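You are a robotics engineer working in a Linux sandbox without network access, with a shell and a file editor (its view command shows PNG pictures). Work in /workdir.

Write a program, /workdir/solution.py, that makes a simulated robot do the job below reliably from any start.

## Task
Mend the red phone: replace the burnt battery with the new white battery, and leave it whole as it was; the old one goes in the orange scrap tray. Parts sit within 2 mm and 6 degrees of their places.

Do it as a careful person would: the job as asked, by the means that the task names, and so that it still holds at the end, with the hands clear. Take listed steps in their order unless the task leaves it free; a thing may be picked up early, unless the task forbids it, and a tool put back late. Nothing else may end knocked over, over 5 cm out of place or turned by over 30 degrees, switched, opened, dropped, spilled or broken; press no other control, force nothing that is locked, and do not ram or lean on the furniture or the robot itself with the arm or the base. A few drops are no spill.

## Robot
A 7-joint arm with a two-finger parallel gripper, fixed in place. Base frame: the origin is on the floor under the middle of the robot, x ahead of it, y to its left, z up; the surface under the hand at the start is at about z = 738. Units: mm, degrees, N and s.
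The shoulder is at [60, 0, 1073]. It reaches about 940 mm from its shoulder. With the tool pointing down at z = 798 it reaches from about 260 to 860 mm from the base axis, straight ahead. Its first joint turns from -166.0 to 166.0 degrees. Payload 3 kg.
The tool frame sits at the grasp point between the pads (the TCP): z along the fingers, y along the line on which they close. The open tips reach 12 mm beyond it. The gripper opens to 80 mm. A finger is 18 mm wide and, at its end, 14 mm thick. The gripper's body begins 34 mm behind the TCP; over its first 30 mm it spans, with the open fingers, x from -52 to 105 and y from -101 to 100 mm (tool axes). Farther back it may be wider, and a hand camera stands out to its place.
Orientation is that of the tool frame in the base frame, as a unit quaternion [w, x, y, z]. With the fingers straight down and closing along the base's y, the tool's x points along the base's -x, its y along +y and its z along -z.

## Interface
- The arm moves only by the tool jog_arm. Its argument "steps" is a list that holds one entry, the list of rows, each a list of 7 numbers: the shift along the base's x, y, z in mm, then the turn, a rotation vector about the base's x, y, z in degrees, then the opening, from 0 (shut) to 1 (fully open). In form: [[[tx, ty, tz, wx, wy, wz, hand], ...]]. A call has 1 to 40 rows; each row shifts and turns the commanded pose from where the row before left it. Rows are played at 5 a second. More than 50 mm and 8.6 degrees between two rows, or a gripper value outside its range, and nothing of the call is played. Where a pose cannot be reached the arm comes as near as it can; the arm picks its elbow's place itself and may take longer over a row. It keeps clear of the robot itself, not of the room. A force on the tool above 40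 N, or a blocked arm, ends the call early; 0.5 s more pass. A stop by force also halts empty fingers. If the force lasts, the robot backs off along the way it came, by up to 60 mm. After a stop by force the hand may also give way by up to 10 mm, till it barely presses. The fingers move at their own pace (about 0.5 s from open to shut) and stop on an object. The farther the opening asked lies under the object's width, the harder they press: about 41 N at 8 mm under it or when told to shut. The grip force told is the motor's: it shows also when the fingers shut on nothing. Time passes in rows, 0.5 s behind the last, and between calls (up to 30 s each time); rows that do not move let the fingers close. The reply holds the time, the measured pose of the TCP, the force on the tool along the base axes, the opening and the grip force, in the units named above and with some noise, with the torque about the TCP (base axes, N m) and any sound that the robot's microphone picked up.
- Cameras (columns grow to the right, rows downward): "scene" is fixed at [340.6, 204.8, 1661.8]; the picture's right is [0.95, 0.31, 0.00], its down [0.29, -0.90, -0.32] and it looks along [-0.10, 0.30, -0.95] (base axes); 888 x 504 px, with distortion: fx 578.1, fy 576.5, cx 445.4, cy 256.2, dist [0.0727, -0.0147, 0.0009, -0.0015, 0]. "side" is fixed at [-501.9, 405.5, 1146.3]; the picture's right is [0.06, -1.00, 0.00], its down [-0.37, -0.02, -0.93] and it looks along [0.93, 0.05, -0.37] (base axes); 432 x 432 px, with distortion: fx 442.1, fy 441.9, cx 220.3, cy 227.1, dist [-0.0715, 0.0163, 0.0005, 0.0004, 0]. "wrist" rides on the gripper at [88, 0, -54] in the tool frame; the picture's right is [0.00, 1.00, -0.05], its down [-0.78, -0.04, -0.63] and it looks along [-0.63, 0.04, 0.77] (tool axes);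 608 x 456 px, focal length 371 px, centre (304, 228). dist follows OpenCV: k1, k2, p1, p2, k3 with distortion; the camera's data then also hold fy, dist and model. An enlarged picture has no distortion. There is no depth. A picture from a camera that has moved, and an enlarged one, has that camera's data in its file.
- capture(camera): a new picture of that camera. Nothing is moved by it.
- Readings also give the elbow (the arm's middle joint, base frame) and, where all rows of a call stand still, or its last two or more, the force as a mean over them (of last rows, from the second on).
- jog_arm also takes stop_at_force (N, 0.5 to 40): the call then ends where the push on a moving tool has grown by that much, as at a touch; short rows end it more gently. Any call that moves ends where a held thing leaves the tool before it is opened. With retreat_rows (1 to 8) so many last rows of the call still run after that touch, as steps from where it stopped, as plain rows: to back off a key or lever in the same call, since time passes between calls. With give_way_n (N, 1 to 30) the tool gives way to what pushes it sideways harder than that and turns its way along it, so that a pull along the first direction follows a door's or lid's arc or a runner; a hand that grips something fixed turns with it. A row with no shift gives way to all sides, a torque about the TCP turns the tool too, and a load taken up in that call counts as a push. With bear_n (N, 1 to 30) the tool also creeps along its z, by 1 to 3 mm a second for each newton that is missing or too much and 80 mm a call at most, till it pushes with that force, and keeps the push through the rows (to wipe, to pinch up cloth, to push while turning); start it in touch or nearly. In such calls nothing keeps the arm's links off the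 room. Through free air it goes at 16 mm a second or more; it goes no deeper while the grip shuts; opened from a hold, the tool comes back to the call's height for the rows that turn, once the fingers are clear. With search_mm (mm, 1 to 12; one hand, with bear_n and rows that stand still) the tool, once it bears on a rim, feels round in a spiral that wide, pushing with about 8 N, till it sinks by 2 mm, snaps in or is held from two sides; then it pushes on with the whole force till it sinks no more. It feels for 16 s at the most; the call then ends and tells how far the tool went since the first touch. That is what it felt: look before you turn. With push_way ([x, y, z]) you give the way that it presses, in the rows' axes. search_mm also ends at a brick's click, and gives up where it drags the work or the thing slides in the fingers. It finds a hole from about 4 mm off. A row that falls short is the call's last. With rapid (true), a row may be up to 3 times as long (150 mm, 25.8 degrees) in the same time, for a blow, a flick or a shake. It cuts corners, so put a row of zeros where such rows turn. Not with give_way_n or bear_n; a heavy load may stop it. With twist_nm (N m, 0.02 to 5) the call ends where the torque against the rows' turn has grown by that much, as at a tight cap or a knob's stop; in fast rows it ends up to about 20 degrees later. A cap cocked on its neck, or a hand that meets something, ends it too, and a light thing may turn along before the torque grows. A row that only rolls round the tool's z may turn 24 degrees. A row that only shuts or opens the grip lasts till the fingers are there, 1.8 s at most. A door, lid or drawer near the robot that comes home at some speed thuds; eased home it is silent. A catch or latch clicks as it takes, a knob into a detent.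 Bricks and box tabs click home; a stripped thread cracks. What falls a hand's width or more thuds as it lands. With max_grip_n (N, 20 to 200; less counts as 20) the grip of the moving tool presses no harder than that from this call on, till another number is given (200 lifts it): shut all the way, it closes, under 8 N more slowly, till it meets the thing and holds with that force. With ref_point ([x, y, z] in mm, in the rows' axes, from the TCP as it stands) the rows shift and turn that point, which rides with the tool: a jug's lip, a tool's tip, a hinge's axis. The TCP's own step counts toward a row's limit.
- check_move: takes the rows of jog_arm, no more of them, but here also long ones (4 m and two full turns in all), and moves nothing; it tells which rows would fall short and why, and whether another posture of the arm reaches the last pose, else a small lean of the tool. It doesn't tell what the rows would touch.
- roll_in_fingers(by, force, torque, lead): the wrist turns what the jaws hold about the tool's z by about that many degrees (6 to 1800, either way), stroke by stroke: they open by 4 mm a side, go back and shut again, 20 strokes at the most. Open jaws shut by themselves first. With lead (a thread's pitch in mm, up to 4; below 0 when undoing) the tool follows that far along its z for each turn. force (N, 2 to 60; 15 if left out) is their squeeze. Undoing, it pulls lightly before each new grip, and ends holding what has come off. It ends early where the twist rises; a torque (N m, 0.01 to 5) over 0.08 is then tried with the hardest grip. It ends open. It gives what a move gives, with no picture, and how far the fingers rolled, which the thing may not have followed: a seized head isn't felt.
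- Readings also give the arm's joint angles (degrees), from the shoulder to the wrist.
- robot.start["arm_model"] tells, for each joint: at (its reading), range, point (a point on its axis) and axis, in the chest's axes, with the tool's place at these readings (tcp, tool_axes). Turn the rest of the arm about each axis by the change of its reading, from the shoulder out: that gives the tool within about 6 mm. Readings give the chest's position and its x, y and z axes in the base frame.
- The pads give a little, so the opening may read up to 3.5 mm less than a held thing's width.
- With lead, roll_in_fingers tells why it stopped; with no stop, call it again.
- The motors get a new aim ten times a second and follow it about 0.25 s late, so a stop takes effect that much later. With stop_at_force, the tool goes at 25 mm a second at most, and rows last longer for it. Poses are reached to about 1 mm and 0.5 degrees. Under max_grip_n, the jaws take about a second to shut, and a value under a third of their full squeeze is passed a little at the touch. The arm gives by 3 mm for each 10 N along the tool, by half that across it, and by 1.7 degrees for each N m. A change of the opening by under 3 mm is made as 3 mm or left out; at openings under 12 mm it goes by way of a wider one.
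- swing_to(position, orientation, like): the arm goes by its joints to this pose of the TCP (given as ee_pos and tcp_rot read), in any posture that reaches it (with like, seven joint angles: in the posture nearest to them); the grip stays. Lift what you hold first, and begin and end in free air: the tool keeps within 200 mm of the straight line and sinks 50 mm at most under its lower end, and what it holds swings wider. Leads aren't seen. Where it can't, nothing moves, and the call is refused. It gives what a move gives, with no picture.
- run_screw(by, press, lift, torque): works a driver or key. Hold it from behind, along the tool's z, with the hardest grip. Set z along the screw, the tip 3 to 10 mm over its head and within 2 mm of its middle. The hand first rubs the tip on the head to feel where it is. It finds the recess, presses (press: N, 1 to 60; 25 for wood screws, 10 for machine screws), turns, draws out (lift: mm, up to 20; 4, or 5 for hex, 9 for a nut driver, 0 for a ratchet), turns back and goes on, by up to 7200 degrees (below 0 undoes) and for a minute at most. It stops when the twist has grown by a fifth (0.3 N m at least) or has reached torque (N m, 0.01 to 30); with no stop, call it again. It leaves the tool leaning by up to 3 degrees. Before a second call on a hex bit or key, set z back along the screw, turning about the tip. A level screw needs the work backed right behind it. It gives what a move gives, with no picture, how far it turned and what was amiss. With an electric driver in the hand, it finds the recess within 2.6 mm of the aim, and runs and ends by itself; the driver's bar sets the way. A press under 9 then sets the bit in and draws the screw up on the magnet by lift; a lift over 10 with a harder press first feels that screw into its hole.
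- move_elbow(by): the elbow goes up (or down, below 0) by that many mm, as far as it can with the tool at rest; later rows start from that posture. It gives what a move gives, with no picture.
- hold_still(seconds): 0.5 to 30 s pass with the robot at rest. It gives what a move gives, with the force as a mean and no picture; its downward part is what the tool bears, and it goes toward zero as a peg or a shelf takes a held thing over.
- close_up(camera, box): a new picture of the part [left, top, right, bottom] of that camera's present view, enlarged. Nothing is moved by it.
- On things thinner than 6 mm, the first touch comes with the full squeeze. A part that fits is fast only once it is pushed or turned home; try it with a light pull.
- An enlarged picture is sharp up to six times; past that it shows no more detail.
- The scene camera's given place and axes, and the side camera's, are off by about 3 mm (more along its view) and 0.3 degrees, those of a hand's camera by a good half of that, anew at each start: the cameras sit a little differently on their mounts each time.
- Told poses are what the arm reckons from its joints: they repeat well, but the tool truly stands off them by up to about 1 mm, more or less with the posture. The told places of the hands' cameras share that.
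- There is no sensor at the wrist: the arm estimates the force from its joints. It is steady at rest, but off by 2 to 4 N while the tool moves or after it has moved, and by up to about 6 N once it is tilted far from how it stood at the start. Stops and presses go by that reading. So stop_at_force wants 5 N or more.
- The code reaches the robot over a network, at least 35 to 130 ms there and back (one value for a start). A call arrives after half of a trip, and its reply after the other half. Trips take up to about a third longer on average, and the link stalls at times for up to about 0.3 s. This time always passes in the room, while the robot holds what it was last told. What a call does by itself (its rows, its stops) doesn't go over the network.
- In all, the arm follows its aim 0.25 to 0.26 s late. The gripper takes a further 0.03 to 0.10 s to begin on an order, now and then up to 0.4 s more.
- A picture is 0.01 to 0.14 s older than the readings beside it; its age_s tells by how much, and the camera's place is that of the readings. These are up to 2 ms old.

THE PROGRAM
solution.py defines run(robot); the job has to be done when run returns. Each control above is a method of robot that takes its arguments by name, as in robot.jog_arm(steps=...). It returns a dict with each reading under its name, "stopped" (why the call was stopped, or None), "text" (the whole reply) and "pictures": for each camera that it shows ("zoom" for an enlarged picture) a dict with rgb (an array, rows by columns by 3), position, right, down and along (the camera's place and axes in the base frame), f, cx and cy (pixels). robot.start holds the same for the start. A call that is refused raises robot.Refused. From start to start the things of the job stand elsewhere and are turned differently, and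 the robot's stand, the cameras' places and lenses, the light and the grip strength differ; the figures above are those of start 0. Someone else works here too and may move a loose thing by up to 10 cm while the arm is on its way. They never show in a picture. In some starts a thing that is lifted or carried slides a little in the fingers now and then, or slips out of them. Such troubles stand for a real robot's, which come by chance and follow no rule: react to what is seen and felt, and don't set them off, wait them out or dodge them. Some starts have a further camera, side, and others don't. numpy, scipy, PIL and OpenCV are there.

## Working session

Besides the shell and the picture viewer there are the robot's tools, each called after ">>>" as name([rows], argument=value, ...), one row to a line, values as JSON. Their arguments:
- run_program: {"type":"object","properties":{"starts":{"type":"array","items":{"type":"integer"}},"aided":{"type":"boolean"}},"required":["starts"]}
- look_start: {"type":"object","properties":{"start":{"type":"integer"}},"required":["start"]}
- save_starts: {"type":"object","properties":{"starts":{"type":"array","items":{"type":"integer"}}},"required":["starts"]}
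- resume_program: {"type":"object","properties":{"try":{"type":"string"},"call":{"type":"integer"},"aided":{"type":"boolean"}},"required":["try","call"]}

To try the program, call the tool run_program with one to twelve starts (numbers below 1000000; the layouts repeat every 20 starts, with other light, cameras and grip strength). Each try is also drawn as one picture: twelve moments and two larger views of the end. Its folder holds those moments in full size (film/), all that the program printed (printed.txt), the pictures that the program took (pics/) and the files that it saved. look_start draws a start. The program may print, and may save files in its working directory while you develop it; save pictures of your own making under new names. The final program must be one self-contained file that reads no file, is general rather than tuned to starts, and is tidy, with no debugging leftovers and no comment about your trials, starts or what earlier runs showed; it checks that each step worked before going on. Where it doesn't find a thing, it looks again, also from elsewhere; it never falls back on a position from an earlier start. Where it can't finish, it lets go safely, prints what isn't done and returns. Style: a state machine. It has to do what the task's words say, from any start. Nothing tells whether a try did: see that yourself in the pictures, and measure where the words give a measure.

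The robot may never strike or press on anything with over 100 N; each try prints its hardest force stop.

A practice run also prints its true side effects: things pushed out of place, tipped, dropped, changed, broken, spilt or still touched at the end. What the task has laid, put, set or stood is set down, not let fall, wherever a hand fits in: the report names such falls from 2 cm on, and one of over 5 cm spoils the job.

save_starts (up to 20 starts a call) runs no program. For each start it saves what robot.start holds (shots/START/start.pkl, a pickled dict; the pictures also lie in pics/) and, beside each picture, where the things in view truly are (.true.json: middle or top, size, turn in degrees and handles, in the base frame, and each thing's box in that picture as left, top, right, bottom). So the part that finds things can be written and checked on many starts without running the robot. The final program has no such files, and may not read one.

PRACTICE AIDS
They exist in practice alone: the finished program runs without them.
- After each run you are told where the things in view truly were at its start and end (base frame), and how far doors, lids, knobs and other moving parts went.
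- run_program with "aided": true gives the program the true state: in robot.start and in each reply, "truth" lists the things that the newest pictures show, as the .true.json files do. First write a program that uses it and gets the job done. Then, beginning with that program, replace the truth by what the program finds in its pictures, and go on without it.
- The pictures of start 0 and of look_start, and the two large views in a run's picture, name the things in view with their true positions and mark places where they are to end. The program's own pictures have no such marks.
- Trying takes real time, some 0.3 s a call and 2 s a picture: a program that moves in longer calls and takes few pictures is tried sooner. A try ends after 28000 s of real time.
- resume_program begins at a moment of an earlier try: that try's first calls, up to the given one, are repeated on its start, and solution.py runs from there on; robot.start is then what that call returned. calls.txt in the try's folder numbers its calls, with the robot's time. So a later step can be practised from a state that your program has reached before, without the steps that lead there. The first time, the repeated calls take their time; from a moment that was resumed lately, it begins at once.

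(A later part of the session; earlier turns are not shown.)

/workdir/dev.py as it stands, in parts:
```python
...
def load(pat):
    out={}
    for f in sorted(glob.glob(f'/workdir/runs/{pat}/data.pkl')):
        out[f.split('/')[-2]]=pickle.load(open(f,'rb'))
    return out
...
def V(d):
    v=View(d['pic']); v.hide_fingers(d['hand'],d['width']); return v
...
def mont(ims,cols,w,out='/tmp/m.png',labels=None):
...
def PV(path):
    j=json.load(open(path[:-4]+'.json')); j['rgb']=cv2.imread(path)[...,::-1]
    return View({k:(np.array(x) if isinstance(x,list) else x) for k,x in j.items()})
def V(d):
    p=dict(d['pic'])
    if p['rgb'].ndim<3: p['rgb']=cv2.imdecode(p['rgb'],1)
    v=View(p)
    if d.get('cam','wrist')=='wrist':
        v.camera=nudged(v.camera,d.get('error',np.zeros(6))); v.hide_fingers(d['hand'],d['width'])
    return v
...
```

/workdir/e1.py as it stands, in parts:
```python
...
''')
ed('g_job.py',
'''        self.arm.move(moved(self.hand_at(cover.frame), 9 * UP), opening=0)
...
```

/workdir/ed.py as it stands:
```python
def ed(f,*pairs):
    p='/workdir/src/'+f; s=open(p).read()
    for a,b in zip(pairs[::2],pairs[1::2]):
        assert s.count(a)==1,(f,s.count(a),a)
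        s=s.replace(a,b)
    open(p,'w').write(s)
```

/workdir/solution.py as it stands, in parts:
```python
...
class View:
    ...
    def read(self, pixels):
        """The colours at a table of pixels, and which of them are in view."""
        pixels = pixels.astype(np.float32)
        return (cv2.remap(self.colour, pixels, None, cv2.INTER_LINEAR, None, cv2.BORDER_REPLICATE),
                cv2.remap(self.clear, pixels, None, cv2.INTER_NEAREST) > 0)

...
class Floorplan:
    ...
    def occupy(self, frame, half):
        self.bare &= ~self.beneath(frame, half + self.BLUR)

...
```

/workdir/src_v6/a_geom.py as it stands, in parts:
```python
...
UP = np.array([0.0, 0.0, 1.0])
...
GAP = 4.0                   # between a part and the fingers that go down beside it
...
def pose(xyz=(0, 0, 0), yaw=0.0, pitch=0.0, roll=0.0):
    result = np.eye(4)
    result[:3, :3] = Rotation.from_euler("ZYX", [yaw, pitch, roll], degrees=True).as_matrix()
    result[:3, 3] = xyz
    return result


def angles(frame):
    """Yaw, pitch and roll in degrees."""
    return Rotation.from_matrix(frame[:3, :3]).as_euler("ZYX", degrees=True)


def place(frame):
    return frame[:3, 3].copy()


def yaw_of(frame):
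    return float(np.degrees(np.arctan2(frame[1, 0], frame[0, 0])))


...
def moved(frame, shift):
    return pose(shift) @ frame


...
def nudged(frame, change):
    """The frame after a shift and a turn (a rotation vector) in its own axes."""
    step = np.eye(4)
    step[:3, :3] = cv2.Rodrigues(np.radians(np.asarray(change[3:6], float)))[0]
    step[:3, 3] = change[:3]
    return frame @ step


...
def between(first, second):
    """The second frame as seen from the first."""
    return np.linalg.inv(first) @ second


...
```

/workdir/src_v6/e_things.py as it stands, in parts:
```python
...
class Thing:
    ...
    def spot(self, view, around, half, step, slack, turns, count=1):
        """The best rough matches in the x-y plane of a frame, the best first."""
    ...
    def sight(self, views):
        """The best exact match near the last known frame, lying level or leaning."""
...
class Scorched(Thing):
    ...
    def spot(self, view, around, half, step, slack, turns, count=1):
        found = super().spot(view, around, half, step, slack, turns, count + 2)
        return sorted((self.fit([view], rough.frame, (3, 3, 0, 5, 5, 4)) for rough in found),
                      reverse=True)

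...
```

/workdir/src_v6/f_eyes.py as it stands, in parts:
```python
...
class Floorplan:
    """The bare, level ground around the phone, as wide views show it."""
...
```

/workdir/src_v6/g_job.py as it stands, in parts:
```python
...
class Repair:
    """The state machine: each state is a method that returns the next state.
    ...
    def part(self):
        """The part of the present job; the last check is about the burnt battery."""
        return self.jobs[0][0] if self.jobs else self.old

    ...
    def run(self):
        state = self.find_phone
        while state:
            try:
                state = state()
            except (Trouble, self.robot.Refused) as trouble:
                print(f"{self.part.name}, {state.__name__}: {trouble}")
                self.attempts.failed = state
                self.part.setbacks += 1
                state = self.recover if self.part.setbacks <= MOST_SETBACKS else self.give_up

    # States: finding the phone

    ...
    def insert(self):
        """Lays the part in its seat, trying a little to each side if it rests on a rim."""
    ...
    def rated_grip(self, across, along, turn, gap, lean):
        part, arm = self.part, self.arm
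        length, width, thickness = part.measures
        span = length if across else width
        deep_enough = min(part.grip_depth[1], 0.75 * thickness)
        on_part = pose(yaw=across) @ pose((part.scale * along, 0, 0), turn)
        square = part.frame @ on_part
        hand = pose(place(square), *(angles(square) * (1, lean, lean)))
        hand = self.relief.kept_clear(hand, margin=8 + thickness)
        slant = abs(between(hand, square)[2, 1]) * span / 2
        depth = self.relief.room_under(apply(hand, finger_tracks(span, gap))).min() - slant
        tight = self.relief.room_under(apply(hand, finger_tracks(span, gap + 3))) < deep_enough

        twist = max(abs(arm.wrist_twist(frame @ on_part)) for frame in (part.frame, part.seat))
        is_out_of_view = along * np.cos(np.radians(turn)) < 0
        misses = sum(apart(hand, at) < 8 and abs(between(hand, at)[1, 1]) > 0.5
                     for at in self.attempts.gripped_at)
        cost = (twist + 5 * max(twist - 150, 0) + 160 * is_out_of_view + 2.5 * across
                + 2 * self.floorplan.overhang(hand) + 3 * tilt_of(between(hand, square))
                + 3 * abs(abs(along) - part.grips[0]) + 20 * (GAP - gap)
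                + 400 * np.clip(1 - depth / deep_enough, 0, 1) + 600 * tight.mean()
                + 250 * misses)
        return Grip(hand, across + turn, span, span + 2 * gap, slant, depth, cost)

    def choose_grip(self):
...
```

>>> run_program(starts=[208,209,210,211,212,213,214,215,216,217,218,219], aided=false)

```text
start 208: the program ran to its end; ended at 486 s after 287 calls; force stops 0; side effects: none; picture: runs/062_start208/film.png
truly, at the start (base frame, mm): white battery middle [109.0, 723.0, 749.0], turned 119.0 degrees; red back cover middle [330.0, 628.0, 764.0], turned -45.0 degrees; scrap top [375.0, 415.0, 740.0], turned -42.0 degrees; orange scrap tray middle [375.0, 415.0, 752.0], turned -42.0 degrees
truly, at the end (base frame, mm): white battery middle [332.0, 626.0, 763.0], turned -45.0 degrees; red back cover middle [330.0, 628.0, 764.0], turned -45.0 degrees; burnt battery middle [369.0, 450.0, 742.0], turned -114.0 degrees; scrap top [375.0, 415.0, 740.0], turned -42.0 degrees; orange scrap tray middle [375.0, 415.0, 752.0], turned -42.0 degrees; green parts mat middle [168.0, 760.0, 741.0], turned -57.0 degrees; leaflet middle [520.0, 857.0, 859.0], turned -41.0 degrees
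burnt battery, scrap: stopped in row 8: the held thing left the tool
The battery is replaced and the phone is whole.

start 209: the program ran to its end; ended at 470 s after 279 calls; force stops 0; side effects: none; picture: runs/062_start209/film.png
truly, at the start (base frame, mm): white battery middle [132.0, 714.0, 751.0], turned 125.0 degrees; red back cover middle [296.0, 638.0, 768.0], turned -44.0 degrees; scrap top [434.0, 524.0, 742.0], turned -37.0 degrees
truly, at the end (base frame, mm): white battery middle [298.0, 636.0, 766.0], turned -44.0 degrees; red back cover middle [296.0, 638.0, 768.0], turned -44.0 degrees; burnt battery middle [433.0, 526.0, 744.0], turned -81.0 degrees; scrap top [430.0, 523.0, 742.0], turned -37.0 degrees; orange scrap tray middle [430.0, 523.0, 753.0], turned -37.0 degrees; green parts mat middle [169.0, 768.0, 743.0], turned -31.0 degrees; leaflet middle [500.0, 824.0, 869.0], turned -43.0 degrees
The battery is replaced and the phone is whole.

start 210: the program ran to its end; ended at 491 s after 277 calls; force stops 0; side effects: none; picture: runs/062_start210/film.png
truly, at the start (base frame, mm): white battery middle [116.0, 532.0, 750.0], turned 117.0 degrees; red back cover middle [292.0, 443.0, 767.0], turned -52.0 degrees; scrap top [397.0, 318.0, 741.0], turned -62.0 degrees; green parts mat middle [162.0, 569.0, 742.0], turned -53.0 degrees; orange scrap tray middle [397.0, 318.0, 751.0], turned -62.0 degrees; camera module middle [41.0, 719.0, 750.0], turned -66.0 degrees; gold aerial block middle [110.0, 725.0, 749.0], turned -66.0 degrees; red buzzer motor middle [-20.0, 708.0, 750.0], turned -66.0 degrees
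truly, at the end (base frame, mm): white battery middle [294.0, 441.0, 765.0], turned -52.0 degrees; red back cover middle [292.0, 443.0, 767.0], turned -52.0 degrees; burnt battery middle [398.0, 316.0, 743.0], turned -16.0 degrees; scrap top [397.0, 318.0, 741.0], turned -62.0 degrees; green parts mat middle [162.0, 569.0, 742.0], turned -53.0 degrees; orange scrap tray middle [397.0, 318.0, 751.0], turned -62.0 degrees; leaflet middle [496.0, 654.0, 861.0], turned -52.0 degrees
The battery is replaced and the phone is whole.

start 211: the program ran to its end; ended at 514 s after 300 calls; force stops 0; side effects: none; picture: runs/062_start211/film.png
truly, at the start (base frame, mm): white battery middle [86.0, 682.0, 750.0], turned 120.0 degrees; red back cover middle [310.0, 549.0, 765.0], turned -51.0 degrees; scrap top [424.0, 415.0, 741.0], turned -66.0 degrees; orange scrap tray middle [424.0, 415.0, 751.0], turned -66.0 degrees
truly, at the end (base frame, mm): white battery middle [312.0, 547.0, 764.0], turned -51.0 degrees; red back cover middle [310.0, 549.0, 765.0], turned -51.0 degrees; burnt battery middle [424.0, 414.0, 743.0], turned -21.0 degrees; scrap top [424.0, 415.0, 741.0], turned -66.0 degrees; orange scrap tray middle [424.0, 415.0, 751.0], turned -66.0 degrees; green parts mat middle [137.0, 729.0, 742.0], turned -45.0 degrees; leaflet middle [541.0, 733.0, 867.0], turned -43.0 degrees
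orange ribbon link, press: it stands 0.7 mm proud
orange ribbon link, grip: a finger landed on something
The battery is replaced and the phone is whole.

start 212: the program ran to its end; ended at 497 s after 288 calls; force stops 0; side effects: none; picture: runs/062_start212/film.png
truly, at the start (base frame, mm): white battery middle [386.0, 460.0, 746.0], turned 109.0 degrees; red back cover middle [490.0, 305.0, 762.0], turned -85.0 degrees; scrap top [447.0, 108.0, 737.0], turned -64.0 degrees; green parts mat middle [441.0, 471.0, 739.0], turned -82.0 degrees; red buzzer motor middle [346.0, 708.0, 747.0], turned -81.0 degrees; camera module middle [417.0, 703.0, 748.0], turned -81.0 degrees; gold aerial block middle [494.0, 690.0, 747.0], turned -81.0 degrees
truly, at the end (base frame, mm): white battery middle [490.0, 302.0, 760.0], turned -85.0 degrees; red back cover middle [490.0, 305.0, 762.0], turned -85.0 degrees; burnt battery middle [450.0, 107.0, 740.0], turned -109.0 degrees; scrap top [447.0, 108.0, 737.0], turned -64.0 degrees; green parts mat middle [441.0, 471.0, 739.0], turned -82.0 degrees; orange scrap tray middle [447.0, 108.0, 748.0], turned -64.0 degrees; leaflet middle [788.0, 335.0, 858.0], turned -100.0 degrees
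black inner cover, insert: stopped in row 7: the held thing left the tool
The battery is replaced and the phone is whole.

start 213: the program ran to its end; ended at 549 s after 315 calls; force stops 0; side effects: none; picture: runs/062_start213/film.png
truly, at the start (base frame, mm): white battery middle [145.0, 590.0, 754.0], turned 120.0 degrees; red back cover middle [349.0, 558.0, 771.0], turned -41.0 degrees; scrap top [418.0, 400.0, 745.0], turned -56.0 degrees; orange scrap tray middle [418.0, 400.0, 756.0], turned -56.0 degrees; green parts mat middle [178.0, 649.0, 747.0], turned -32.0 degrees
truly, at the end (base frame, mm): white battery middle [351.0, 556.0, 770.0], turned -41.0 degrees; red back cover middle [349.0, 558.0, 771.0], turned -41.0 degrees; burnt battery middle [418.0, 400.0, 748.0], turned -11.0 degrees; scrap top [418.0, 400.0, 745.0], turned -56.0 degrees; orange scrap tray middle [418.0, 400.0, 756.0], turned -56.0 degrees; green parts mat middle [178.0, 649.0, 747.0], turned -32.0 degrees; leaflet middle [583.0, 761.0, 868.0], turned -43.0 degrees
orange ribbon link, park: stopped in row 5: the held thing left the tool
orange ribbon link, park: stopped in row 14: the held thing left the tool
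The battery is replaced and the phone is whole.

start 214: the program ran to its end; ended at 450 s after 269 calls; force stops 0; side effects: none; picture: runs/062_start214/film.png
truly, at the start (base frame, mm): white battery middle [75.0, 598.0, 754.0], turned -38.0 degrees; red back cover middle [283.0, 528.0, 770.0], turned -45.0 degrees; scrap top [426.0, 402.0, 745.0], turned -44.0 degrees; orange scrap tray middle [426.0, 402.0, 755.0], turned -44.0 degrees
truly, at the end (base frame, mm): white battery middle [285.0, 526.0, 768.0], turned -45.0 degrees; red back cover middle [283.0, 528.0, 770.0], turned -45.0 degrees; burnt battery middle [429.0, 401.0, 747.0], turned -88.0 degrees; scrap top [426.0, 402.0, 745.0], turned -44.0 degrees; green parts mat middle [122.0, 640.0, 746.0], turned -43.0 degrees; orange scrap tray middle [426.0, 402.0, 755.0], turned -44.0 degrees; leaflet middle [480.0, 736.0, 865.0], turned -46.0 degrees
The battery is replaced and the phone is whole.

start 215: the program ran to its end; ended at 468 s after 274 calls; force stops 0; side effects: none; picture: runs/062_start215/film.png
truly, at the start (base frame, mm): white battery middle [54.0, 667.0, 754.0], turned -49.0 degrees; red back cover middle [291.0, 565.0, 768.0], turned -46.0 degrees; scrap top [452.0, 478.0, 745.0], turned -34.0 degrees; orange scrap tray middle [452.0, 478.0, 755.0], turned -34.0 degrees
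truly, at the end (base frame, mm): white battery middle [292.0, 563.0, 767.0], turned -46.0 degrees; red back cover middle [291.0, 565.0, 768.0], turned -46.0 degrees; burnt battery middle [452.0, 478.0, 747.0], turned -79.0 degrees; scrap top [452.0, 478.0, 745.0], turned -34.0 degrees; green parts mat middle [111.0, 703.0, 746.0], turned -59.0 degrees; orange scrap tray middle [452.0, 478.0, 755.0], turned -34.0 degrees; leaflet middle [536.0, 723.0, 872.0], turned -48.0 degrees
The battery is replaced and the phone is whole.

start 216: the program ran to its end; ended at 491 s after 303 calls; force stops 0; side effects: none; picture: runs/062_start216/film.png
truly, at the start (base frame, mm): white battery middle [70.0, 533.0, 750.0], turned -11.0 degrees; red back cover middle [238.0, 477.0, 765.0], turned -45.0 degrees; scrap top [281.0, 300.0, 741.0], turned -4.0 degrees; green parts mat middle [108.0, 590.0, 742.0], turned -32.0 degrees; orange scrap tray middle [281.0, 300.0, 753.0], turned -4.0 degrees; camera module middle [-104.0, 717.0, 750.0], turned -45.0 degrees; red buzzer motor middle [-161.0, 681.0, 749.0], turned -45.0 degrees; gold aerial block middle [-37.0, 750.0, 749.0], turned -45.0 degrees
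truly, at the end (base frame, mm): white battery middle [240.0, 475.0, 763.0], turned -45.0 degrees; red back cover middle [238.0, 477.0, 765.0], turned -45.0 degrees; burnt battery middle [280.0, 306.0, 743.0], turned -48.0 degrees; scrap top [281.0, 300.0, 741.0], turned -4.0 degrees; orange scrap tray middle [281.0, 300.0, 753.0], turned -4.0 degrees; green parts mat middle [108.0, 590.0, 742.0], turned -32.0 degrees; leaflet middle [437.0, 701.0, 868.0], turned -56.0 degrees
black inner cover, grip: a finger landed on something
The battery is replaced and the phone is whole.

start 217: the program ran to its end; ended at 461 s after 276 calls; force stops 0; side effects: none; picture: runs/062_start217/film.png
truly, at the start (base frame, mm): white battery middle [43.0, 597.0, 750.0], turned 164.0 degrees; red back cover middle [264.0, 503.0, 765.0], turned -46.0 degrees; scrap top [376.0, 357.0, 741.0], turned -56.0 degrees; orange scrap tray middle [376.0, 357.0, 751.0], turned -56.0 degrees
truly, at the end (base frame, mm): white battery middle [266.0, 501.0, 764.0], turned -46.0 degrees; red back cover middle [264.0, 503.0, 765.0], turned -46.0 degrees; burnt battery middle [376.0, 357.0, 743.0], turned -11.0 degrees; scrap top [376.0, 357.0, 741.0], turned -56.0 degrees; orange scrap tray middle [376.0, 357.0, 751.0], turned -56.0 degrees; green parts mat middle [85.0, 636.0, 742.0], turned -48.0 degrees; leaflet middle [483.0, 663.0, 865.0], turned -48.0 degrees
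The battery is replaced and the phone is whole.

start 218: the program ran to its end; ended at 816 s after 473 calls; force stops 0; side effects: none; picture: runs/062_start218/film.png
truly, at the start (base frame, mm): white battery middle [218.0, 646.0, 752.0], turned 110.0 degrees; red back cover middle [397.0, 521.0, 768.0], turned -49.0 degrees; scrap top [543.0, 388.0, 743.0], turned -51.0 degrees; orange scrap tray middle [543.0, 388.0, 753.0], turned -51.0 degrees; green parts mat middle [256.0, 699.0, 744.0], turned -39.0 degrees; leaflet middle [652.0, 679.0, 868.0], turned -41.0 degrees
truly, at the end (base frame, mm): white battery middle [399.0, 519.0, 767.0], turned -49.0 degrees; red back cover middle [397.0, 521.0, 768.0], turned -49.0 degrees; burnt battery middle [541.0, 387.0, 745.0], turned -5.0 degrees; scrap top [543.0, 388.0, 743.0], turned -51.0 degrees; orange scrap tray middle [543.0, 388.0, 753.0], turned -51.0 degrees; green parts mat middle [256.0, 699.0, 744.0], turned -39.0 degrees; leaflet middle [652.0, 679.0, 868.0], turned -41.0 degrees
black inner cover, park: stopped in row 4: the held thing left the tool
orange ribbon link: it sits badly in the fingers
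orange ribbon link: it sits badly in the fingers
orange ribbon link, grip: a finger landed on something
orange ribbon link, insert: stopped in row 3: the held thing left the tool
orange ribbon link: it sits badly in the fingers
orange ribbon link: it sits badly in the fingers
orange ribbon link: it sits badly in the fingers
The battery is replaced and the phone is whole.

start 219: the program ran to its end; ended at 484 s after 276 calls; force stops 0; side effects: none; picture: runs/062_start219/film.png
truly, at the start (base frame, mm): white battery middle [67.0, 584.0, 758.0], turned -13.0 degrees; red back cover middle [234.0, 539.0, 774.0], turned -38.0 degrees; scrap top [361.0, 416.0, 749.0], turned -41.0 degrees; green parts mat middle [87.0, 647.0, 750.0], turned -19.0 degrees
truly, at the end (base frame, mm): white battery middle [236.0, 537.0, 773.0], turned -39.0 degrees; red back cover middle [234.0, 539.0, 774.0], turned -38.0 degrees; burnt battery middle [362.0, 416.0, 751.0], turned 4.0 degrees; scrap top [361.0, 415.0, 749.0], turned -41.0 degrees; orange scrap tray middle [361.0, 415.0, 759.0], turned -41.0 degrees; green parts mat middle [87.0, 647.0, 750.0], turned -19.0 degrees; leaflet middle [438.0, 722.0, 871.0], turned -38.0 degrees
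The battery is replaced and the phone is whole.
```

```bash
cd /workdir && cp solution.py solution_062_ok.py; cat > chk.py <<'EOF'
from dev import *
R=open('/tmp/run').read().strip(); ims=[];lab=[]
for d in sorted(glob.glob(f'runs/{R}_start*')):
    P=sorted(glob.glob(d+'/pics/*wrist.png'))
    ims.append(cv2.imread(P[-1])[40:340]); lab.append(d.split('start')[1])
mont(ims,3,480,labels=lab)
EOF
echo 062 > /tmp/run; python3 -c "exec(open('chk.py').read())"; cat > /tmp/a.py <<'EOF'
from dev import *
P=sorted(glob.glob('runs/062_start218/pics/*wrist.png')); print(len(P))
Q=P[-44:-11]
mont([cv2.imread(p) for p in Q],7,270,out='/tmp/m2.png',labels=[p.split('/')[-1] for p in Q])
EOF
python3 -c "exec(open('/tmp/a.py').read())"
```

```text
82
```

View /tmp/m.png

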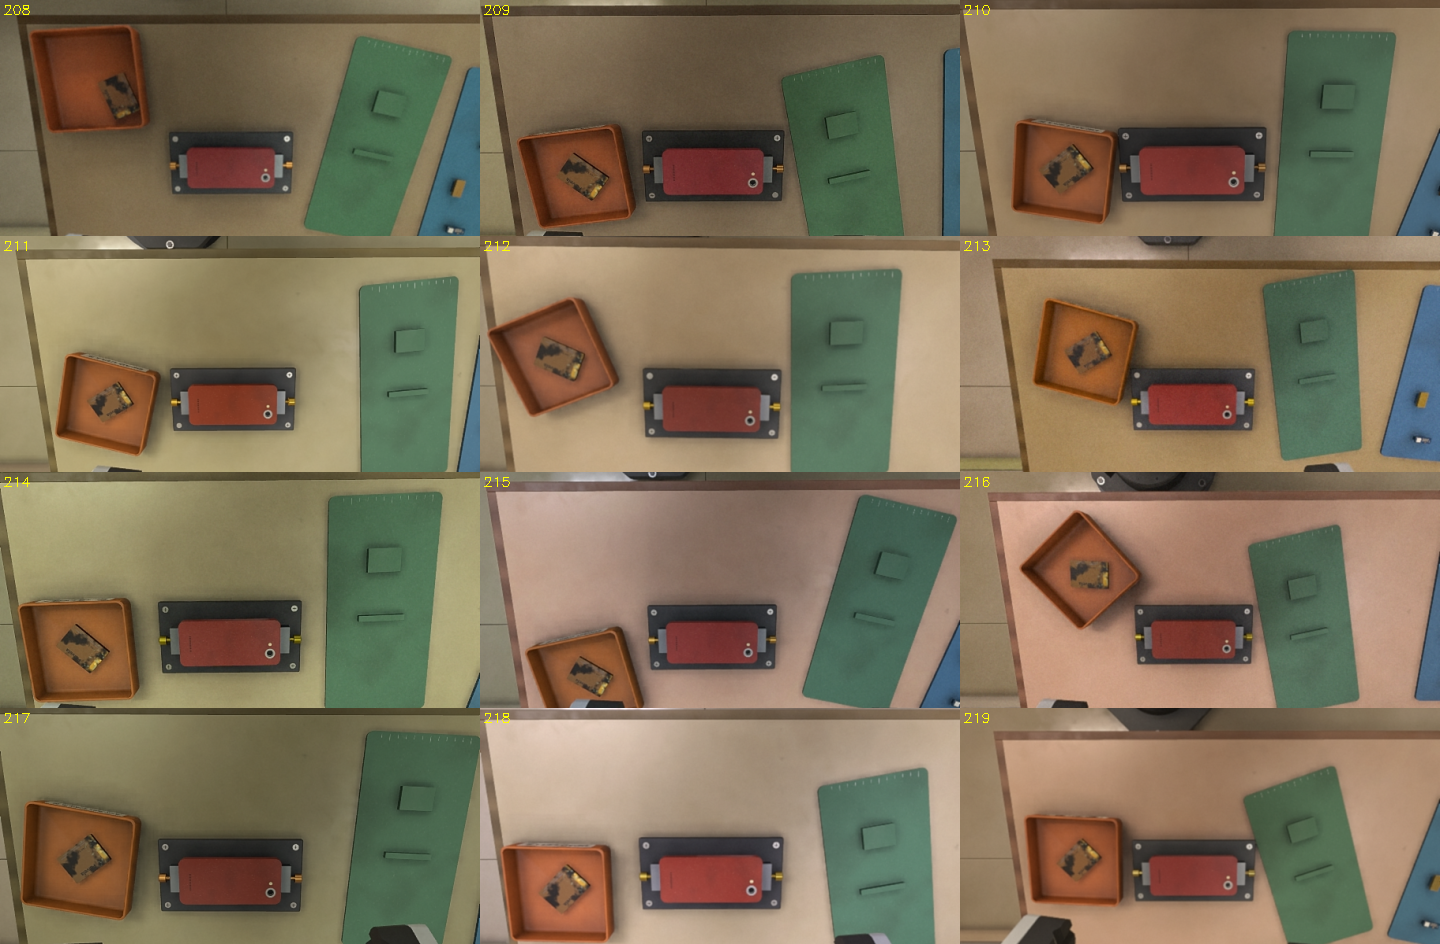

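View /tmp/m2.png

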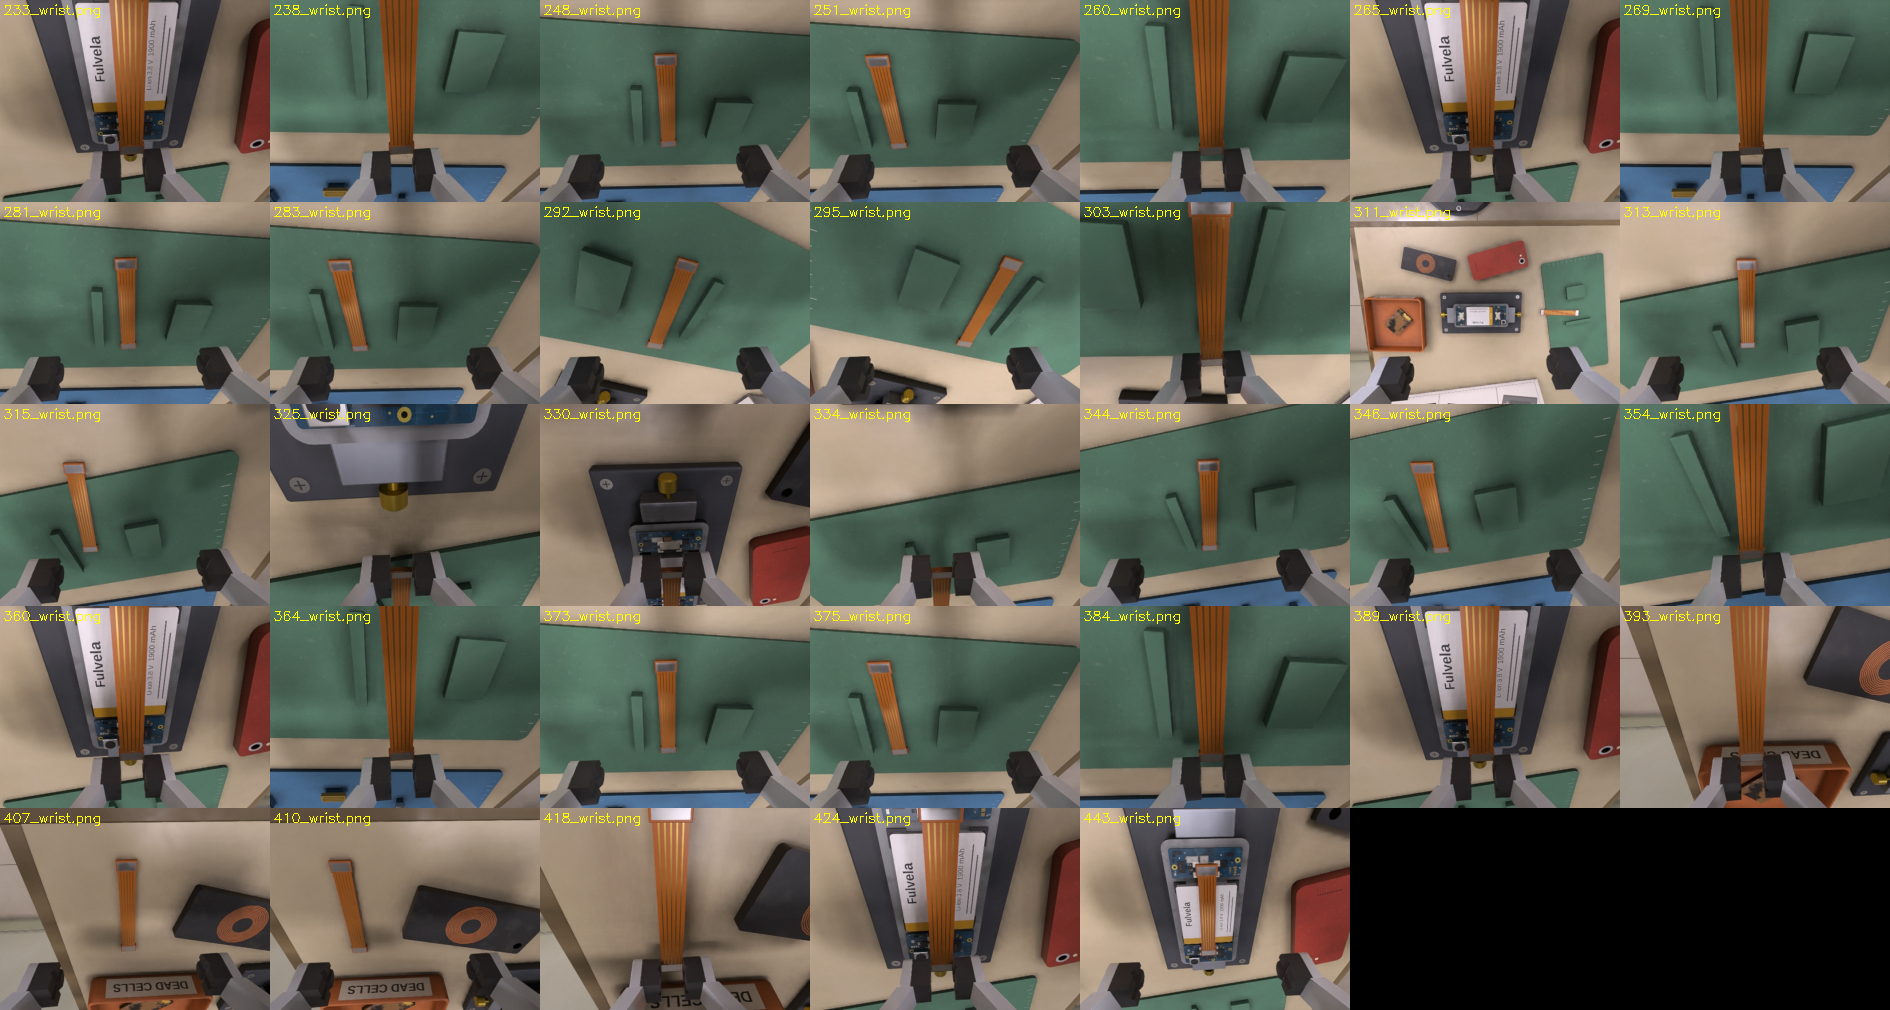

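```bash
cd /workdir && cat src/*.py > solution.py; for f in runs/0{44,55,58}*/log.txt; do grep -A1 "sight link" $f | grep wants | sed -E 's/.*open/open/; s/ [0-9.]+s$//' | head -1; done | sort -k6 -n | tr '\n' ';'
```

```text
open 21.8 slant 0.0 depth 2.7 cost 147;open 21.1 slant 0.0 depth 2.8 cost 112;open 21.3 slant 0.0 depth 2.9 cost 99;open 21.5 slant 0.0 depth 3.0 cost 115;open 21.7 slant 0.0 depth 3.0 cost 122;open 21.1 slant 0.0 depth 3.1 cost 184;open 21.2 slant 0.0 depth 3.1 cost 130;open 21.6 slant 0.0 depth 3.1 cost 118;open 21.9 slant 0.0 depth 3.1 cost 65;open 21.0 slant 0.0 depth 3.2 cost 131;open 21.3 slant 0.0 depth 3.2 cost 147;open 21.0 slant 0.0 depth 3.3 cost 115;open 21.6 slant 0.0 depth 3.3 cost 149;open 21.8 slant 0.0 depth 3.3 cost 145;open 21.2 slant 0.0 depth 3.4 cost 98;open 21.3 slant 0.0 depth 3.4 cost 98;open 21.1 slant 0.0 depth 3.5 cost 184;open 21.1 slant 0.0 depth 3.6 cost 127;open 21.2 slant 0.0 depth 3.6 cost 37;open 22.0 slant 0.0 depth 3.6 cost 150;open 21.6 slant 0.0 depth 3.7 cost 100;open 22.0 slant 0.0 depth 3.7 cost 59;open 21.6 slant 0.0 depth 3.8 cost 142;open 21.9 slant 0.0 depth 3.9 cost 152;open 21.2 slant 0.0 depth 4.0 cost 132;open 21.1 slant 0.0 depth 4.2 cost 131;
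```

>>> run_program(starts=[218], aided=true)

```text
start 218: the program ran to its end; ended at 487 s after 273 calls; force stops 0; side effects: none; picture: runs/063_start218/film.png
truly, at the start (base frame, mm): white battery middle [218.0, 646.0, 752.0], turned 110.0 degrees; red back cover middle [397.0, 521.0, 768.0], turned -49.0 degrees; scrap top [543.0, 388.0, 743.0], turned -51.0 degrees; orange scrap tray middle [543.0, 388.0, 753.0], turned -51.0 degrees; green parts mat middle [256.0, 699.0, 744.0], turned -39.0 degrees; leaflet middle [652.0, 679.0, 868.0], turned -41.0 degrees
truly, at the end (base frame, mm): white battery middle [399.0, 519.0, 767.0], turned -49.0 degrees; red back cover middle [397.0, 521.0, 768.0], turned -49.0 degrees; burnt battery middle [542.0, 387.0, 745.0], turned -5.0 degrees; scrap top [543.0, 388.0, 743.0], turned -51.0 degrees; orange scrap tray middle [543.0, 388.0, 753.0], turned -51.0 degrees; green parts mat middle [257.0, 699.0, 744.0], turned -39.0 degrees; leaflet middle [652.0, 679.0, 868.0], turned -41.0 degrees
left 0
```

```bash
cd /workdir && cat > /tmp/a.py <<'EOF'
from dev import *
D=pickle.load(open('runs/063_start218/data.pkl','rb'))
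first=[d for d in D if d['state']=='begin_job'][0]; h=[d for d in D if d['part']=='orange ribbon link' and d['state']=='locate'][-1]
start=pickle.load(open('shots/197/start.pkl','rb'))
R=Repair(type('S',(),dict(start=start))); R.jobs=R.jobs[5:]; R.bench=h['bench']; R.floorplan=Floorplan(V(first),R.bench)
for t in R.things: t.frame,t.seat,t.scale=h['things'][t.name]
def pv(n):
    v=PV(f'runs/062_start218/pics/{n}_wrist.png'); v.camera=nudged(v.camera,h['error']); return v
L=R.link
for a,b in ((248,251),(281,283),(292,295),(313,315),(344,346),(373,375),(407,410)):
    vs=[pv(a),pv(b)]
    r=L.spot(vs[0],moved(R.bench,UP*7),(330,240),2,4,range(0,180,5))[0]; L.frame=r.frame
    if abs(yaw_of(between(L.seat,L.frame)))>90: L.frame=L.frame@pose(yaw=180)
    m=L.sight(vs); leans = np.abs(m.frame[2, :2]) * L.half > 0.8
    L.frame = pose(place(m.frame), *(angles(m.frame) * (1, *leans))); R.choose_grip(); c=R.chosen
    print(a,'%.2f'%m.score,place(between(R.bench,m.frame)),angles(m.frame),'chosen',place(between(L.frame,c.hand))[0].round(),c.turn,'depth %.1f cost %.0f'%(c.depth,c.cost),[(al,'%.1f'%g.depth,int(g.cost)) for al,tn in ((-39,180),(-44,180),(-48,180),(39,180),(39,0)) for g in [R.rated_grip(0,al,tn,GAP,1)]])
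EOF
python3 -c "exec(open('/tmp/a.py').read())"; grep -n "lay \|sight" runs/063_start218/log.txt | cut -c1-100
```

```text
248 0.97 [-214.5    0.3    7.6] [-33.9   0.1   0.7] chosen 40.0 0 depth 3.6 cost 145 [(-39, '-2.4', 569), (-44, '-2.4', 514), (-48, '-2.4', 478), (39, '3.6', 197), (39, '3.6', 144)]
281 0.96 [-216.     0.3    7.5] [-34.    0.2   1.3] chosen -50.0 180 depth 3.5 cost 113 [(-39, '-2.5', 537), (-44, '-2.5', 487), (-48, '-2.5', 467), (39, '3.5', 197), (39, '3.5', 144)]
292 0.90 [-216.    -0.1    8. ] [-34.   -0.    0.6] chosen 40.0 0 depth 4.0 cost 145 [(-39, '-2.0', 543), (-44, '-2.0', 482), (-48, '-2.0', 467), (39, '4.0', 197), (39, '4.0', 144)]
313 0.93 [-183.8   -0.8    7. ] [-50.1   1.6   0.6] chosen 50.0 180 depth 5.3 cost 226 [(-39, '-2.1', 709), (-44, '-1.9', 734), (-48, '-1.8', 751), (39, '1.9', 382), (39, '1.9', 388)]
344 0.96 [-219.2   -1.2    7.2] [-49.7   0.3   1. ] chosen -50.0 180 depth 3.2 cost 57 [(-39, '-2.8', 505), (-44, '-2.8', 466), (-48, '3.2', 56), (39, '3.2', 197), (39, '3.2', 217)]
373 0.91 [-214.8   -0.2    7.6] [-34.1   0.1   0.7] chosen 40.0 0 depth 3.6 cost 145 [(-39, '-2.4', 564), (-44, '-2.4', 504), (-48, '-2.4', 467), (39, '3.6', 197), (39, '3.6', 144)]
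407 0.97 [ 216.1 -127.     3.8] [40.7  0.   0. ] chosen 40.0 0 depth 3.8 cost 142 [(-39, '3.8', 145), (-44, '3.8', 160), (-48, '3.8', 172), (39, '3.8', 304), (39, '3.8', 142)]
58:   lay red back cover 0.5 0.0s
95:   lay black inner cover 1.0 0.0s
132:   lay orange ribbon link 0.9 0.0s
168:   lay burnt battery 0.2 0.0s
195:   sight battery 0.95 [-211.6  -53.2  -19.1][158.9  -0.1  -0.4] s 1.035 0.1s
217:   lay white battery -0.1 0.0s
240:   sight link 0.87 [-212.6    1.4  -27.9][14.9  0.   0.7] s 1.035 0.1s
267:   lay orange ribbon link 1.3 0.0s
293:   sight cover 0.93 [ 116.9 -112.7  -26.8][-14.8  -0.1  -0.1] s 1.035 0.2s
316:   lay black inner cover 1.2 0.0s
343:   sight cover 0.95 [ -37.9 -121.6  -24. ][15.2  0.   0.3] s 1.035 0.1s
366:   lay red back cover 2.3 0.0s
```

```bash
cd /workdir && cat > /tmp/e.py <<'EOF'
from ed import ed
ed('g_job.py', """                + 250 * misses)
""", """                + 30 * max(abs(along) - part.size[0] / 2, 0) + 250 * misses)
""", """        self.part.setbacks += 1
        self.jobs.insert(0, (self.part, self.park))
""", """        self.part.setbacks += 1
        self.floorplan.occupy(self.part.frame, np.zeros(2))     # not where it was taken from
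        self.jobs.insert(0, (self.part, self.park))
""")
EOF
python3 -c "exec(open('/tmp/e.py').read())"; python3 -c "exec(open('/tmp/a.py').read())" | cut -c1-90; cat src/[a-y]*.py > solution.py; awk 'length>100' solution.py; python3 -c "import solution"; rm -rf src_v7; cp -r src src_v7; grep -c "DROPS\|pickle" solution.py
```

```text
248 0.97 [-214.5    0.3    7.6] [-33.9   0.1   0.7] chosen 40.0 0 depth 3.6 cost 145 [(-39
281 0.96 [-216.     0.3    7.5] [-34.    0.2   1.3] chosen 40.0 0 depth 3.5 cost 145 [(-39
292 0.90 [-216.    -0.1    8. ] [-34.   -0.    0.6] chosen 40.0 0 depth 4.0 cost 145 [(-39
313 0.93 [-183.8   -0.8    7. ] [-50.1   1.6   0.6] chosen 46.0 180 depth 2.0 cost 344 [(-
344 0.96 [-219.2   -1.2    7.2] [-49.7   0.3   1. ] chosen 40.0 180 depth 3.2 cost 198 [(-
373 0.91 [-214.8   -0.2    7.6] [-34.1   0.1   0.7] chosen 40.0 0 depth 3.6 cost 145 [(-39
407 0.97 [ 216.1 -127.     3.8] [40.7  0.   0. ] chosen 40.0 0 depth 3.8 cost 142 [(-39, '
0
```

>>> run_program(starts=[220,221,222,223,224,225,226,227,228,229,230,231], aided=false)

```text
start 220: the program ran to its end; ended at 511 s after 308 calls; force stops 0; side effects: none; picture: runs/064_start220/film.png
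truly, at the start (base frame, mm): white battery middle [88.0, 589.0, 751.0], turned 123.0 degrees; red back cover middle [272.0, 558.0, 766.0], turned -39.0 degrees; scrap top [388.0, 396.0, 742.0], turned -40.0 degrees; green parts mat middle [130.0, 639.0, 743.0], turned -40.0 degrees; orange scrap tray middle [388.0, 396.0, 752.0], turned -40.0 degrees
truly, at the end (base frame, mm): white battery middle [275.0, 556.0, 765.0], turned -39.0 degrees; red back cover middle [272.0, 558.0, 766.0], turned -39.0 degrees; burnt battery middle [389.0, 395.0, 744.0], turned 6.0 degrees; scrap top [388.0, 396.0, 742.0], turned -40.0 degrees; green parts mat middle [130.0, 639.0, 743.0], turned -40.0 degrees; orange scrap tray middle [388.0, 396.0, 752.0], turned -40.0 degrees; leaflet middle [472.0, 769.0, 867.0], turned -29.0 degrees
orange ribbon link, press: it stands 0.9 mm proud
The battery is replaced and the phone is whole.

start 221: the program ran to its end; ended at 545 s after 301 calls; force stops 0; side effects: none; picture: runs/064_start221/film.png
truly, at the start (base frame, mm): white battery middle [55.0, 666.0, 752.0], turned -36.0 degrees; red back cover middle [245.0, 630.0, 767.0], turned -38.0 degrees; scrap top [389.0, 516.0, 742.0], turned -39.0 degrees; orange scrap tray middle [389.0, 516.0, 754.0], turned -39.0 degrees
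truly, at the end (base frame, mm): white battery middle [247.0, 629.0, 766.0], turned -38.0 degrees; red back cover middle [245.0, 630.0, 767.0], turned -38.0 degrees; burnt battery middle [385.0, 515.0, 745.0], turned 6.0 degrees; scrap top [389.0, 516.0, 743.0], turned -39.0 degrees; orange scrap tray middle [389.0, 516.0, 754.0], turned -39.0 degrees; green parts mat middle [78.0, 724.0, 744.0], turned -26.0 degrees; leaflet middle [463.0, 856.0, 863.0], turned -42.0 degrees
black inner cover, park: stopped in row 8: the held thing left the tool
The battery is replaced and the phone is whole.

start 222: the program ran to its end; ended at 505 s after 294 calls; force stops 0; side effects: none; picture: runs/064_start222/film.png
truly, at the start (base frame, mm): white battery middle [527.0, 360.0, 758.0], turned 69.0 degrees; red back cover middle [608.0, 164.0, 774.0], turned -90.0 degrees; scrap top [494.0, 36.0, 749.0], turned -87.0 degrees; green parts mat middle [592.0, 349.0, 751.0], turned -100.0 degrees; orange scrap tray middle [494.0, 36.0, 760.0], turned -87.0 degrees; red buzzer motor middle [546.0, 557.0, 760.0], turned -83.0 degrees
truly, at the end (base frame, mm): white battery middle [608.0, 161.0, 772.0], turned -90.0 degrees; red back cover middle [608.0, 164.0, 774.0], turned -89.0 degrees; burnt battery middle [495.0, 34.0, 751.0], turned -132.0 degrees; scrap top [494.0, 36.0, 749.0], turned -87.0 degrees; orange scrap tray middle [494.0, 36.0, 760.0], turned -87.0 degrees; green parts mat middle [592.0, 349.0, 751.0], turned -100.0 degrees; leaflet middle [874.0, 141.0, 871.0], turned -87.0 degrees
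orange ribbon link, grip: the fingers shut to 0.0 mm
The battery is replaced and the phone is whole.

start 223: the program ran to its end; ended at 530 s after 302 calls; force stops 0; side effects: none; picture: runs/064_start223/film.png
truly, at the start (base frame, mm): white battery middle [130.0, 670.0, 758.0], turned -59.0 degrees; red back cover middle [327.0, 518.0, 774.0], turned -51.0 degrees; scrap top [458.0, 383.0, 749.0], turned -51.0 degrees; orange scrap tray middle [458.0, 383.0, 760.0], turned -51.0 degrees
truly, at the end (base frame, mm): white battery middle [329.0, 516.0, 773.0], turned -51.0 degrees; red back cover middle [327.0, 518.0, 774.0], turned -51.0 degrees; burnt battery middle [459.0, 386.0, 752.0], turned -96.0 degrees; scrap top [458.0, 383.0, 749.0], turned -51.0 degrees; orange scrap tray middle [458.0, 383.0, 760.0], turned -51.0 degrees; green parts mat middle [183.0, 697.0, 750.0], turned -60.0 degrees; leaflet middle [551.0, 671.0, 872.0], turned -53.0 degrees
black inner cover, insert: stopped in row 9: the held thing left the tool
The battery is replaced and the phone is whole.

start 224: the program ran to its end; ended at 498 s after 286 calls; force stops 0; side effects: none; picture: runs/064_start224/film.png
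truly, at the start (base frame, mm): white battery middle [77.0, 614.0, 757.0], turned -55.0 degrees; red back cover middle [292.0, 556.0, 772.0], turned -43.0 degrees; scrap top [371.0, 373.0, 748.0], turned -53.0 degrees; orange scrap tray middle [371.0, 373.0, 760.0], turned -53.0 degrees; green parts mat middle [123.0, 651.0, 749.0], turned -54.0 degrees
truly, at the end (base frame, mm): white battery middle [293.0, 554.0, 771.0], turned -43.0 degrees; red back cover middle [292.0, 556.0, 772.0], turned -43.0 degrees; burnt battery middle [368.0, 373.0, 750.0], turned -8.0 degrees; scrap top [371.0, 373.0, 748.0], turned -53.0 degrees; green parts mat middle [123.0, 651.0, 749.0], turned -54.0 degrees; orange scrap tray middle [371.0, 373.0, 760.0], turned -53.0 degrees; leaflet middle [465.0, 780.0, 874.0], turned -43.0 degrees
black inner cover, grip: a finger landed on something
The battery is replaced and the phone is whole.

start 225: the program ran to its end; ended at 478 s after 278 calls; force stops 0; side effects: none; picture: runs/064_start225/film.png
truly, at the start (base frame, mm): white battery middle [100.0, 650.0, 757.0], turned -26.0 degrees; red back cover middle [307.0, 580.0, 773.0], turned -44.0 degrees; scrap top [463.0, 475.0, 747.0], turned -22.0 degrees; orange scrap tray middle [463.0, 475.0, 758.0], turned -22.0 degrees; green parts mat middle [138.0, 699.0, 749.0], turned -36.0 degrees
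truly, at the end (base frame, mm): white battery middle [309.0, 578.0, 771.0], turned -44.0 degrees; red back cover middle [307.0, 580.0, 773.0], turned -44.0 degrees; burnt battery middle [464.0, 475.0, 750.0], turned -67.0 degrees; scrap top [463.0, 475.0, 747.0], turned -22.0 degrees; green parts mat middle [138.0, 699.0, 749.0], turned -36.0 degrees; orange scrap tray middle [463.0, 475.0, 758.0], turned -22.0 degrees; leaflet middle [552.0, 779.0, 874.0], turned -37.0 degrees
The battery is replaced and the phone is whole.

start 226: the program ran to its end; ended at 443 s after 269 calls; force stops 0; side effects: none; picture: runs/064_start226/film.png
truly, at the start (base frame, mm): white battery middle [166.0, 556.0, 751.0], turned 160.0 degrees; red back cover middle [327.0, 487.0, 766.0], turned -49.0 degrees; scrap top [361.0, 312.0, 741.0], turned -12.0 degrees; orange scrap tray middle [361.0, 312.0, 752.0], turned -12.0 degrees
truly, at the end (base frame, mm): white battery middle [329.0, 485.0, 764.0], turned -49.0 degrees; red back cover middle [327.0, 487.0, 766.0], turned -48.0 degrees; burnt battery middle [361.0, 313.0, 744.0], turned -56.0 degrees; scrap top [361.0, 312.0, 741.0], turned -12.0 degrees; orange scrap tray middle [361.0, 312.0, 752.0], turned -12.0 degrees; green parts mat middle [201.0, 605.0, 743.0], turned -33.0 degrees; leaflet middle [492.0, 710.0, 862.0], turned -45.0 degrees
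The battery is replaced and the phone is whole.

start 227: the program ran to its end; ended at 489 s after 284 calls; force stops 0; side effects: none; picture: runs/064_start227/film.png
truly, at the start (base frame, mm): white battery middle [129.0, 590.0, 747.0], turned -65.0 degrees; red back cover middle [323.0, 462.0, 763.0], turned -47.0 degrees; scrap top [387.0, 272.0, 738.0], turned -50.0 degrees; green parts mat middle [175.0, 635.0, 739.0], turned -48.0 degrees; gold aerial block middle [83.0, 794.0, 746.0], turned -45.0 degrees; blue parts mat middle [17.0, 811.0, 739.0], turned -45.0 degrees; square shield can middle [44.0, 834.0, 746.0], turned -45.0 degrees; narrow blue board middle [122.0, 856.0, 746.0], turned -45.0 degrees; long shield can middle [3.0, 875.0, 746.0], turned -45.0 degrees
truly, at the end (base frame, mm): white battery middle [325.0, 460.0, 762.0], turned -47.0 degrees; red back cover middle [323.0, 462.0, 763.0], turned -47.0 degrees; burnt battery middle [382.0, 273.0, 741.0], turned -5.0 degrees; scrap top [387.0, 272.0, 738.0], turned -50.0 degrees; orange scrap tray middle [387.0, 272.0, 750.0], turned -50.0 degrees; green parts mat middle [175.0, 635.0, 739.0], turned -48.0 degrees; leaflet middle [569.0, 636.0, 866.0], turned -44.0 degrees
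The battery is replaced and the phone is whole.

start 228: the program ran to its end; ended at 481 s after 267 calls; force stops 0; side effects: none; picture: runs/064_start228/film.png
truly, at the start (base frame, mm): white battery middle [109.0, 723.0, 749.0], turned 119.0 degrees; red back cover middle [330.0, 628.0, 764.0], turned -45.0 degrees; scrap top [375.0, 415.0, 740.0], turned -42.0 degrees
truly, at the end (base frame, mm): white battery middle [332.0, 627.0, 763.0], turned -45.0 degrees; red back cover middle [330.0, 628.0, 764.0], turned -45.0 degrees; burnt battery middle [376.0, 420.0, 742.0], turned -87.0 degrees; scrap top [374.0, 415.0, 740.0], turned -42.0 degrees; orange scrap tray middle [374.0, 415.0, 752.0], turned -42.0 degrees; green parts mat middle [168.0, 760.0, 741.0], turned -57.0 degrees; leaflet middle [520.0, 857.0, 859.0], turned -41.0 degrees
The battery is replaced and the phone is whole.

start 229: the program ran to its end; ended at 794 s after 470 calls; force stops 0; side effects: none; picture: runs/064_start229/film.png
truly, at the start (base frame, mm): white battery middle [132.0, 714.0, 751.0], turned 125.0 degrees; red back cover middle [296.0, 638.0, 768.0], turned -44.0 degrees; scrap top [434.0, 524.0, 742.0], turned -37.0 degrees
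truly, at the end (base frame, mm): white battery middle [298.0, 636.0, 766.0], turned -44.0 degrees; red back cover middle [296.0, 638.0, 768.0], turned -44.0 degrees; burnt battery middle [436.0, 526.0, 744.0], turned -81.0 degrees; scrap top [434.0, 524.0, 742.0], turned -37.0 degrees; orange scrap tray middle [434.0, 524.0, 753.0], turned -37.0 degrees; green parts mat middle [169.0, 768.0, 743.0], turned -31.0 degrees; leaflet middle [500.0, 824.0, 869.0], turned -43.0 degrees
black inner cover, park: stopped in row 8: the held thing left the tool
black inner cover, park: there is no free place for it
black inner cover, park: there is no free place for it
black inner cover, park: there is no free place for it
black inner cover, park: there is no free place for it
black inner cover, park: there is no free place for it
black inner cover, park: there is no free place for it
The battery is replaced and the phone is whole.

start 230: the program ran to its end; ended at 498 s after 280 calls; force stops 0; side effects: none; picture: runs/064_start230/film.png
truly, at the start (base frame, mm): white battery middle [117.0, 532.0, 750.0], turned 117.0 degrees; red back cover middle [292.0, 443.0, 767.0], turned -52.0 degrees; scrap top [397.0, 318.0, 741.0], turned -62.0 degrees; green parts mat middle [162.0, 569.0, 742.0], turned -53.0 degrees; orange scrap tray middle [397.0, 318.0, 751.0], turned -62.0 degrees; leaflet middle [497.0, 654.0, 861.0], turned -52.0 degrees; gold aerial block middle [111.0, 725.0, 749.0], turned -66.0 degrees; narrow blue board middle [163.0, 768.0, 749.0], turned -66.0 degrees; camera module middle [42.0, 719.0, 750.0], turned -66.0 degrees; square shield can middle [86.0, 779.0, 748.0], turned -66.0 degrees
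truly, at the end (base frame, mm): white battery middle [294.0, 441.0, 765.0], turned -52.0 degrees; red back cover middle [292.0, 443.0, 767.0], turned -52.0 degrees; burnt battery middle [398.0, 317.0, 743.0], turned -16.0 degrees; scrap top [397.0, 318.0, 741.0], turned -62.0 degrees; green parts mat middle [162.0, 569.0, 742.0], turned -53.0 degrees; orange scrap tray middle [397.0, 318.0, 751.0], turned -62.0 degrees; leaflet middle [497.0, 654.0, 861.0], turned -52.0 degrees
The battery is replaced and the phone is whole.

start 231: the program ran to its end; ended at 485 s after 281 calls; force stops 0; side effects: none; picture: runs/064_start231/film.png
truly, at the start (base frame, mm): white battery middle [86.0, 682.0, 750.0], turned 120.0 degrees; red back cover middle [310.0, 549.0, 765.0], turned -51.0 degrees; scrap top [424.0, 415.0, 741.0], turned -66.0 degrees
truly, at the end (base frame, mm): white battery middle [312.0, 547.0, 764.0], turned -51.0 degrees; red back cover middle [310.0, 549.0, 765.0], turned -51.0 degrees; burnt battery middle [425.0, 413.0, 743.0], turned -20.0 degrees; scrap top [424.0, 415.0, 741.0], turned -66.0 degrees; orange scrap tray middle [424.0, 415.0, 751.0], turned -66.0 degrees; green parts mat middle [137.0, 729.0, 742.0], turned -45.0 degrees; leaflet middle [541.0, 733.0, 867.0], turned -43.0 degrees
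The battery is replaced and the phone is whole.
```

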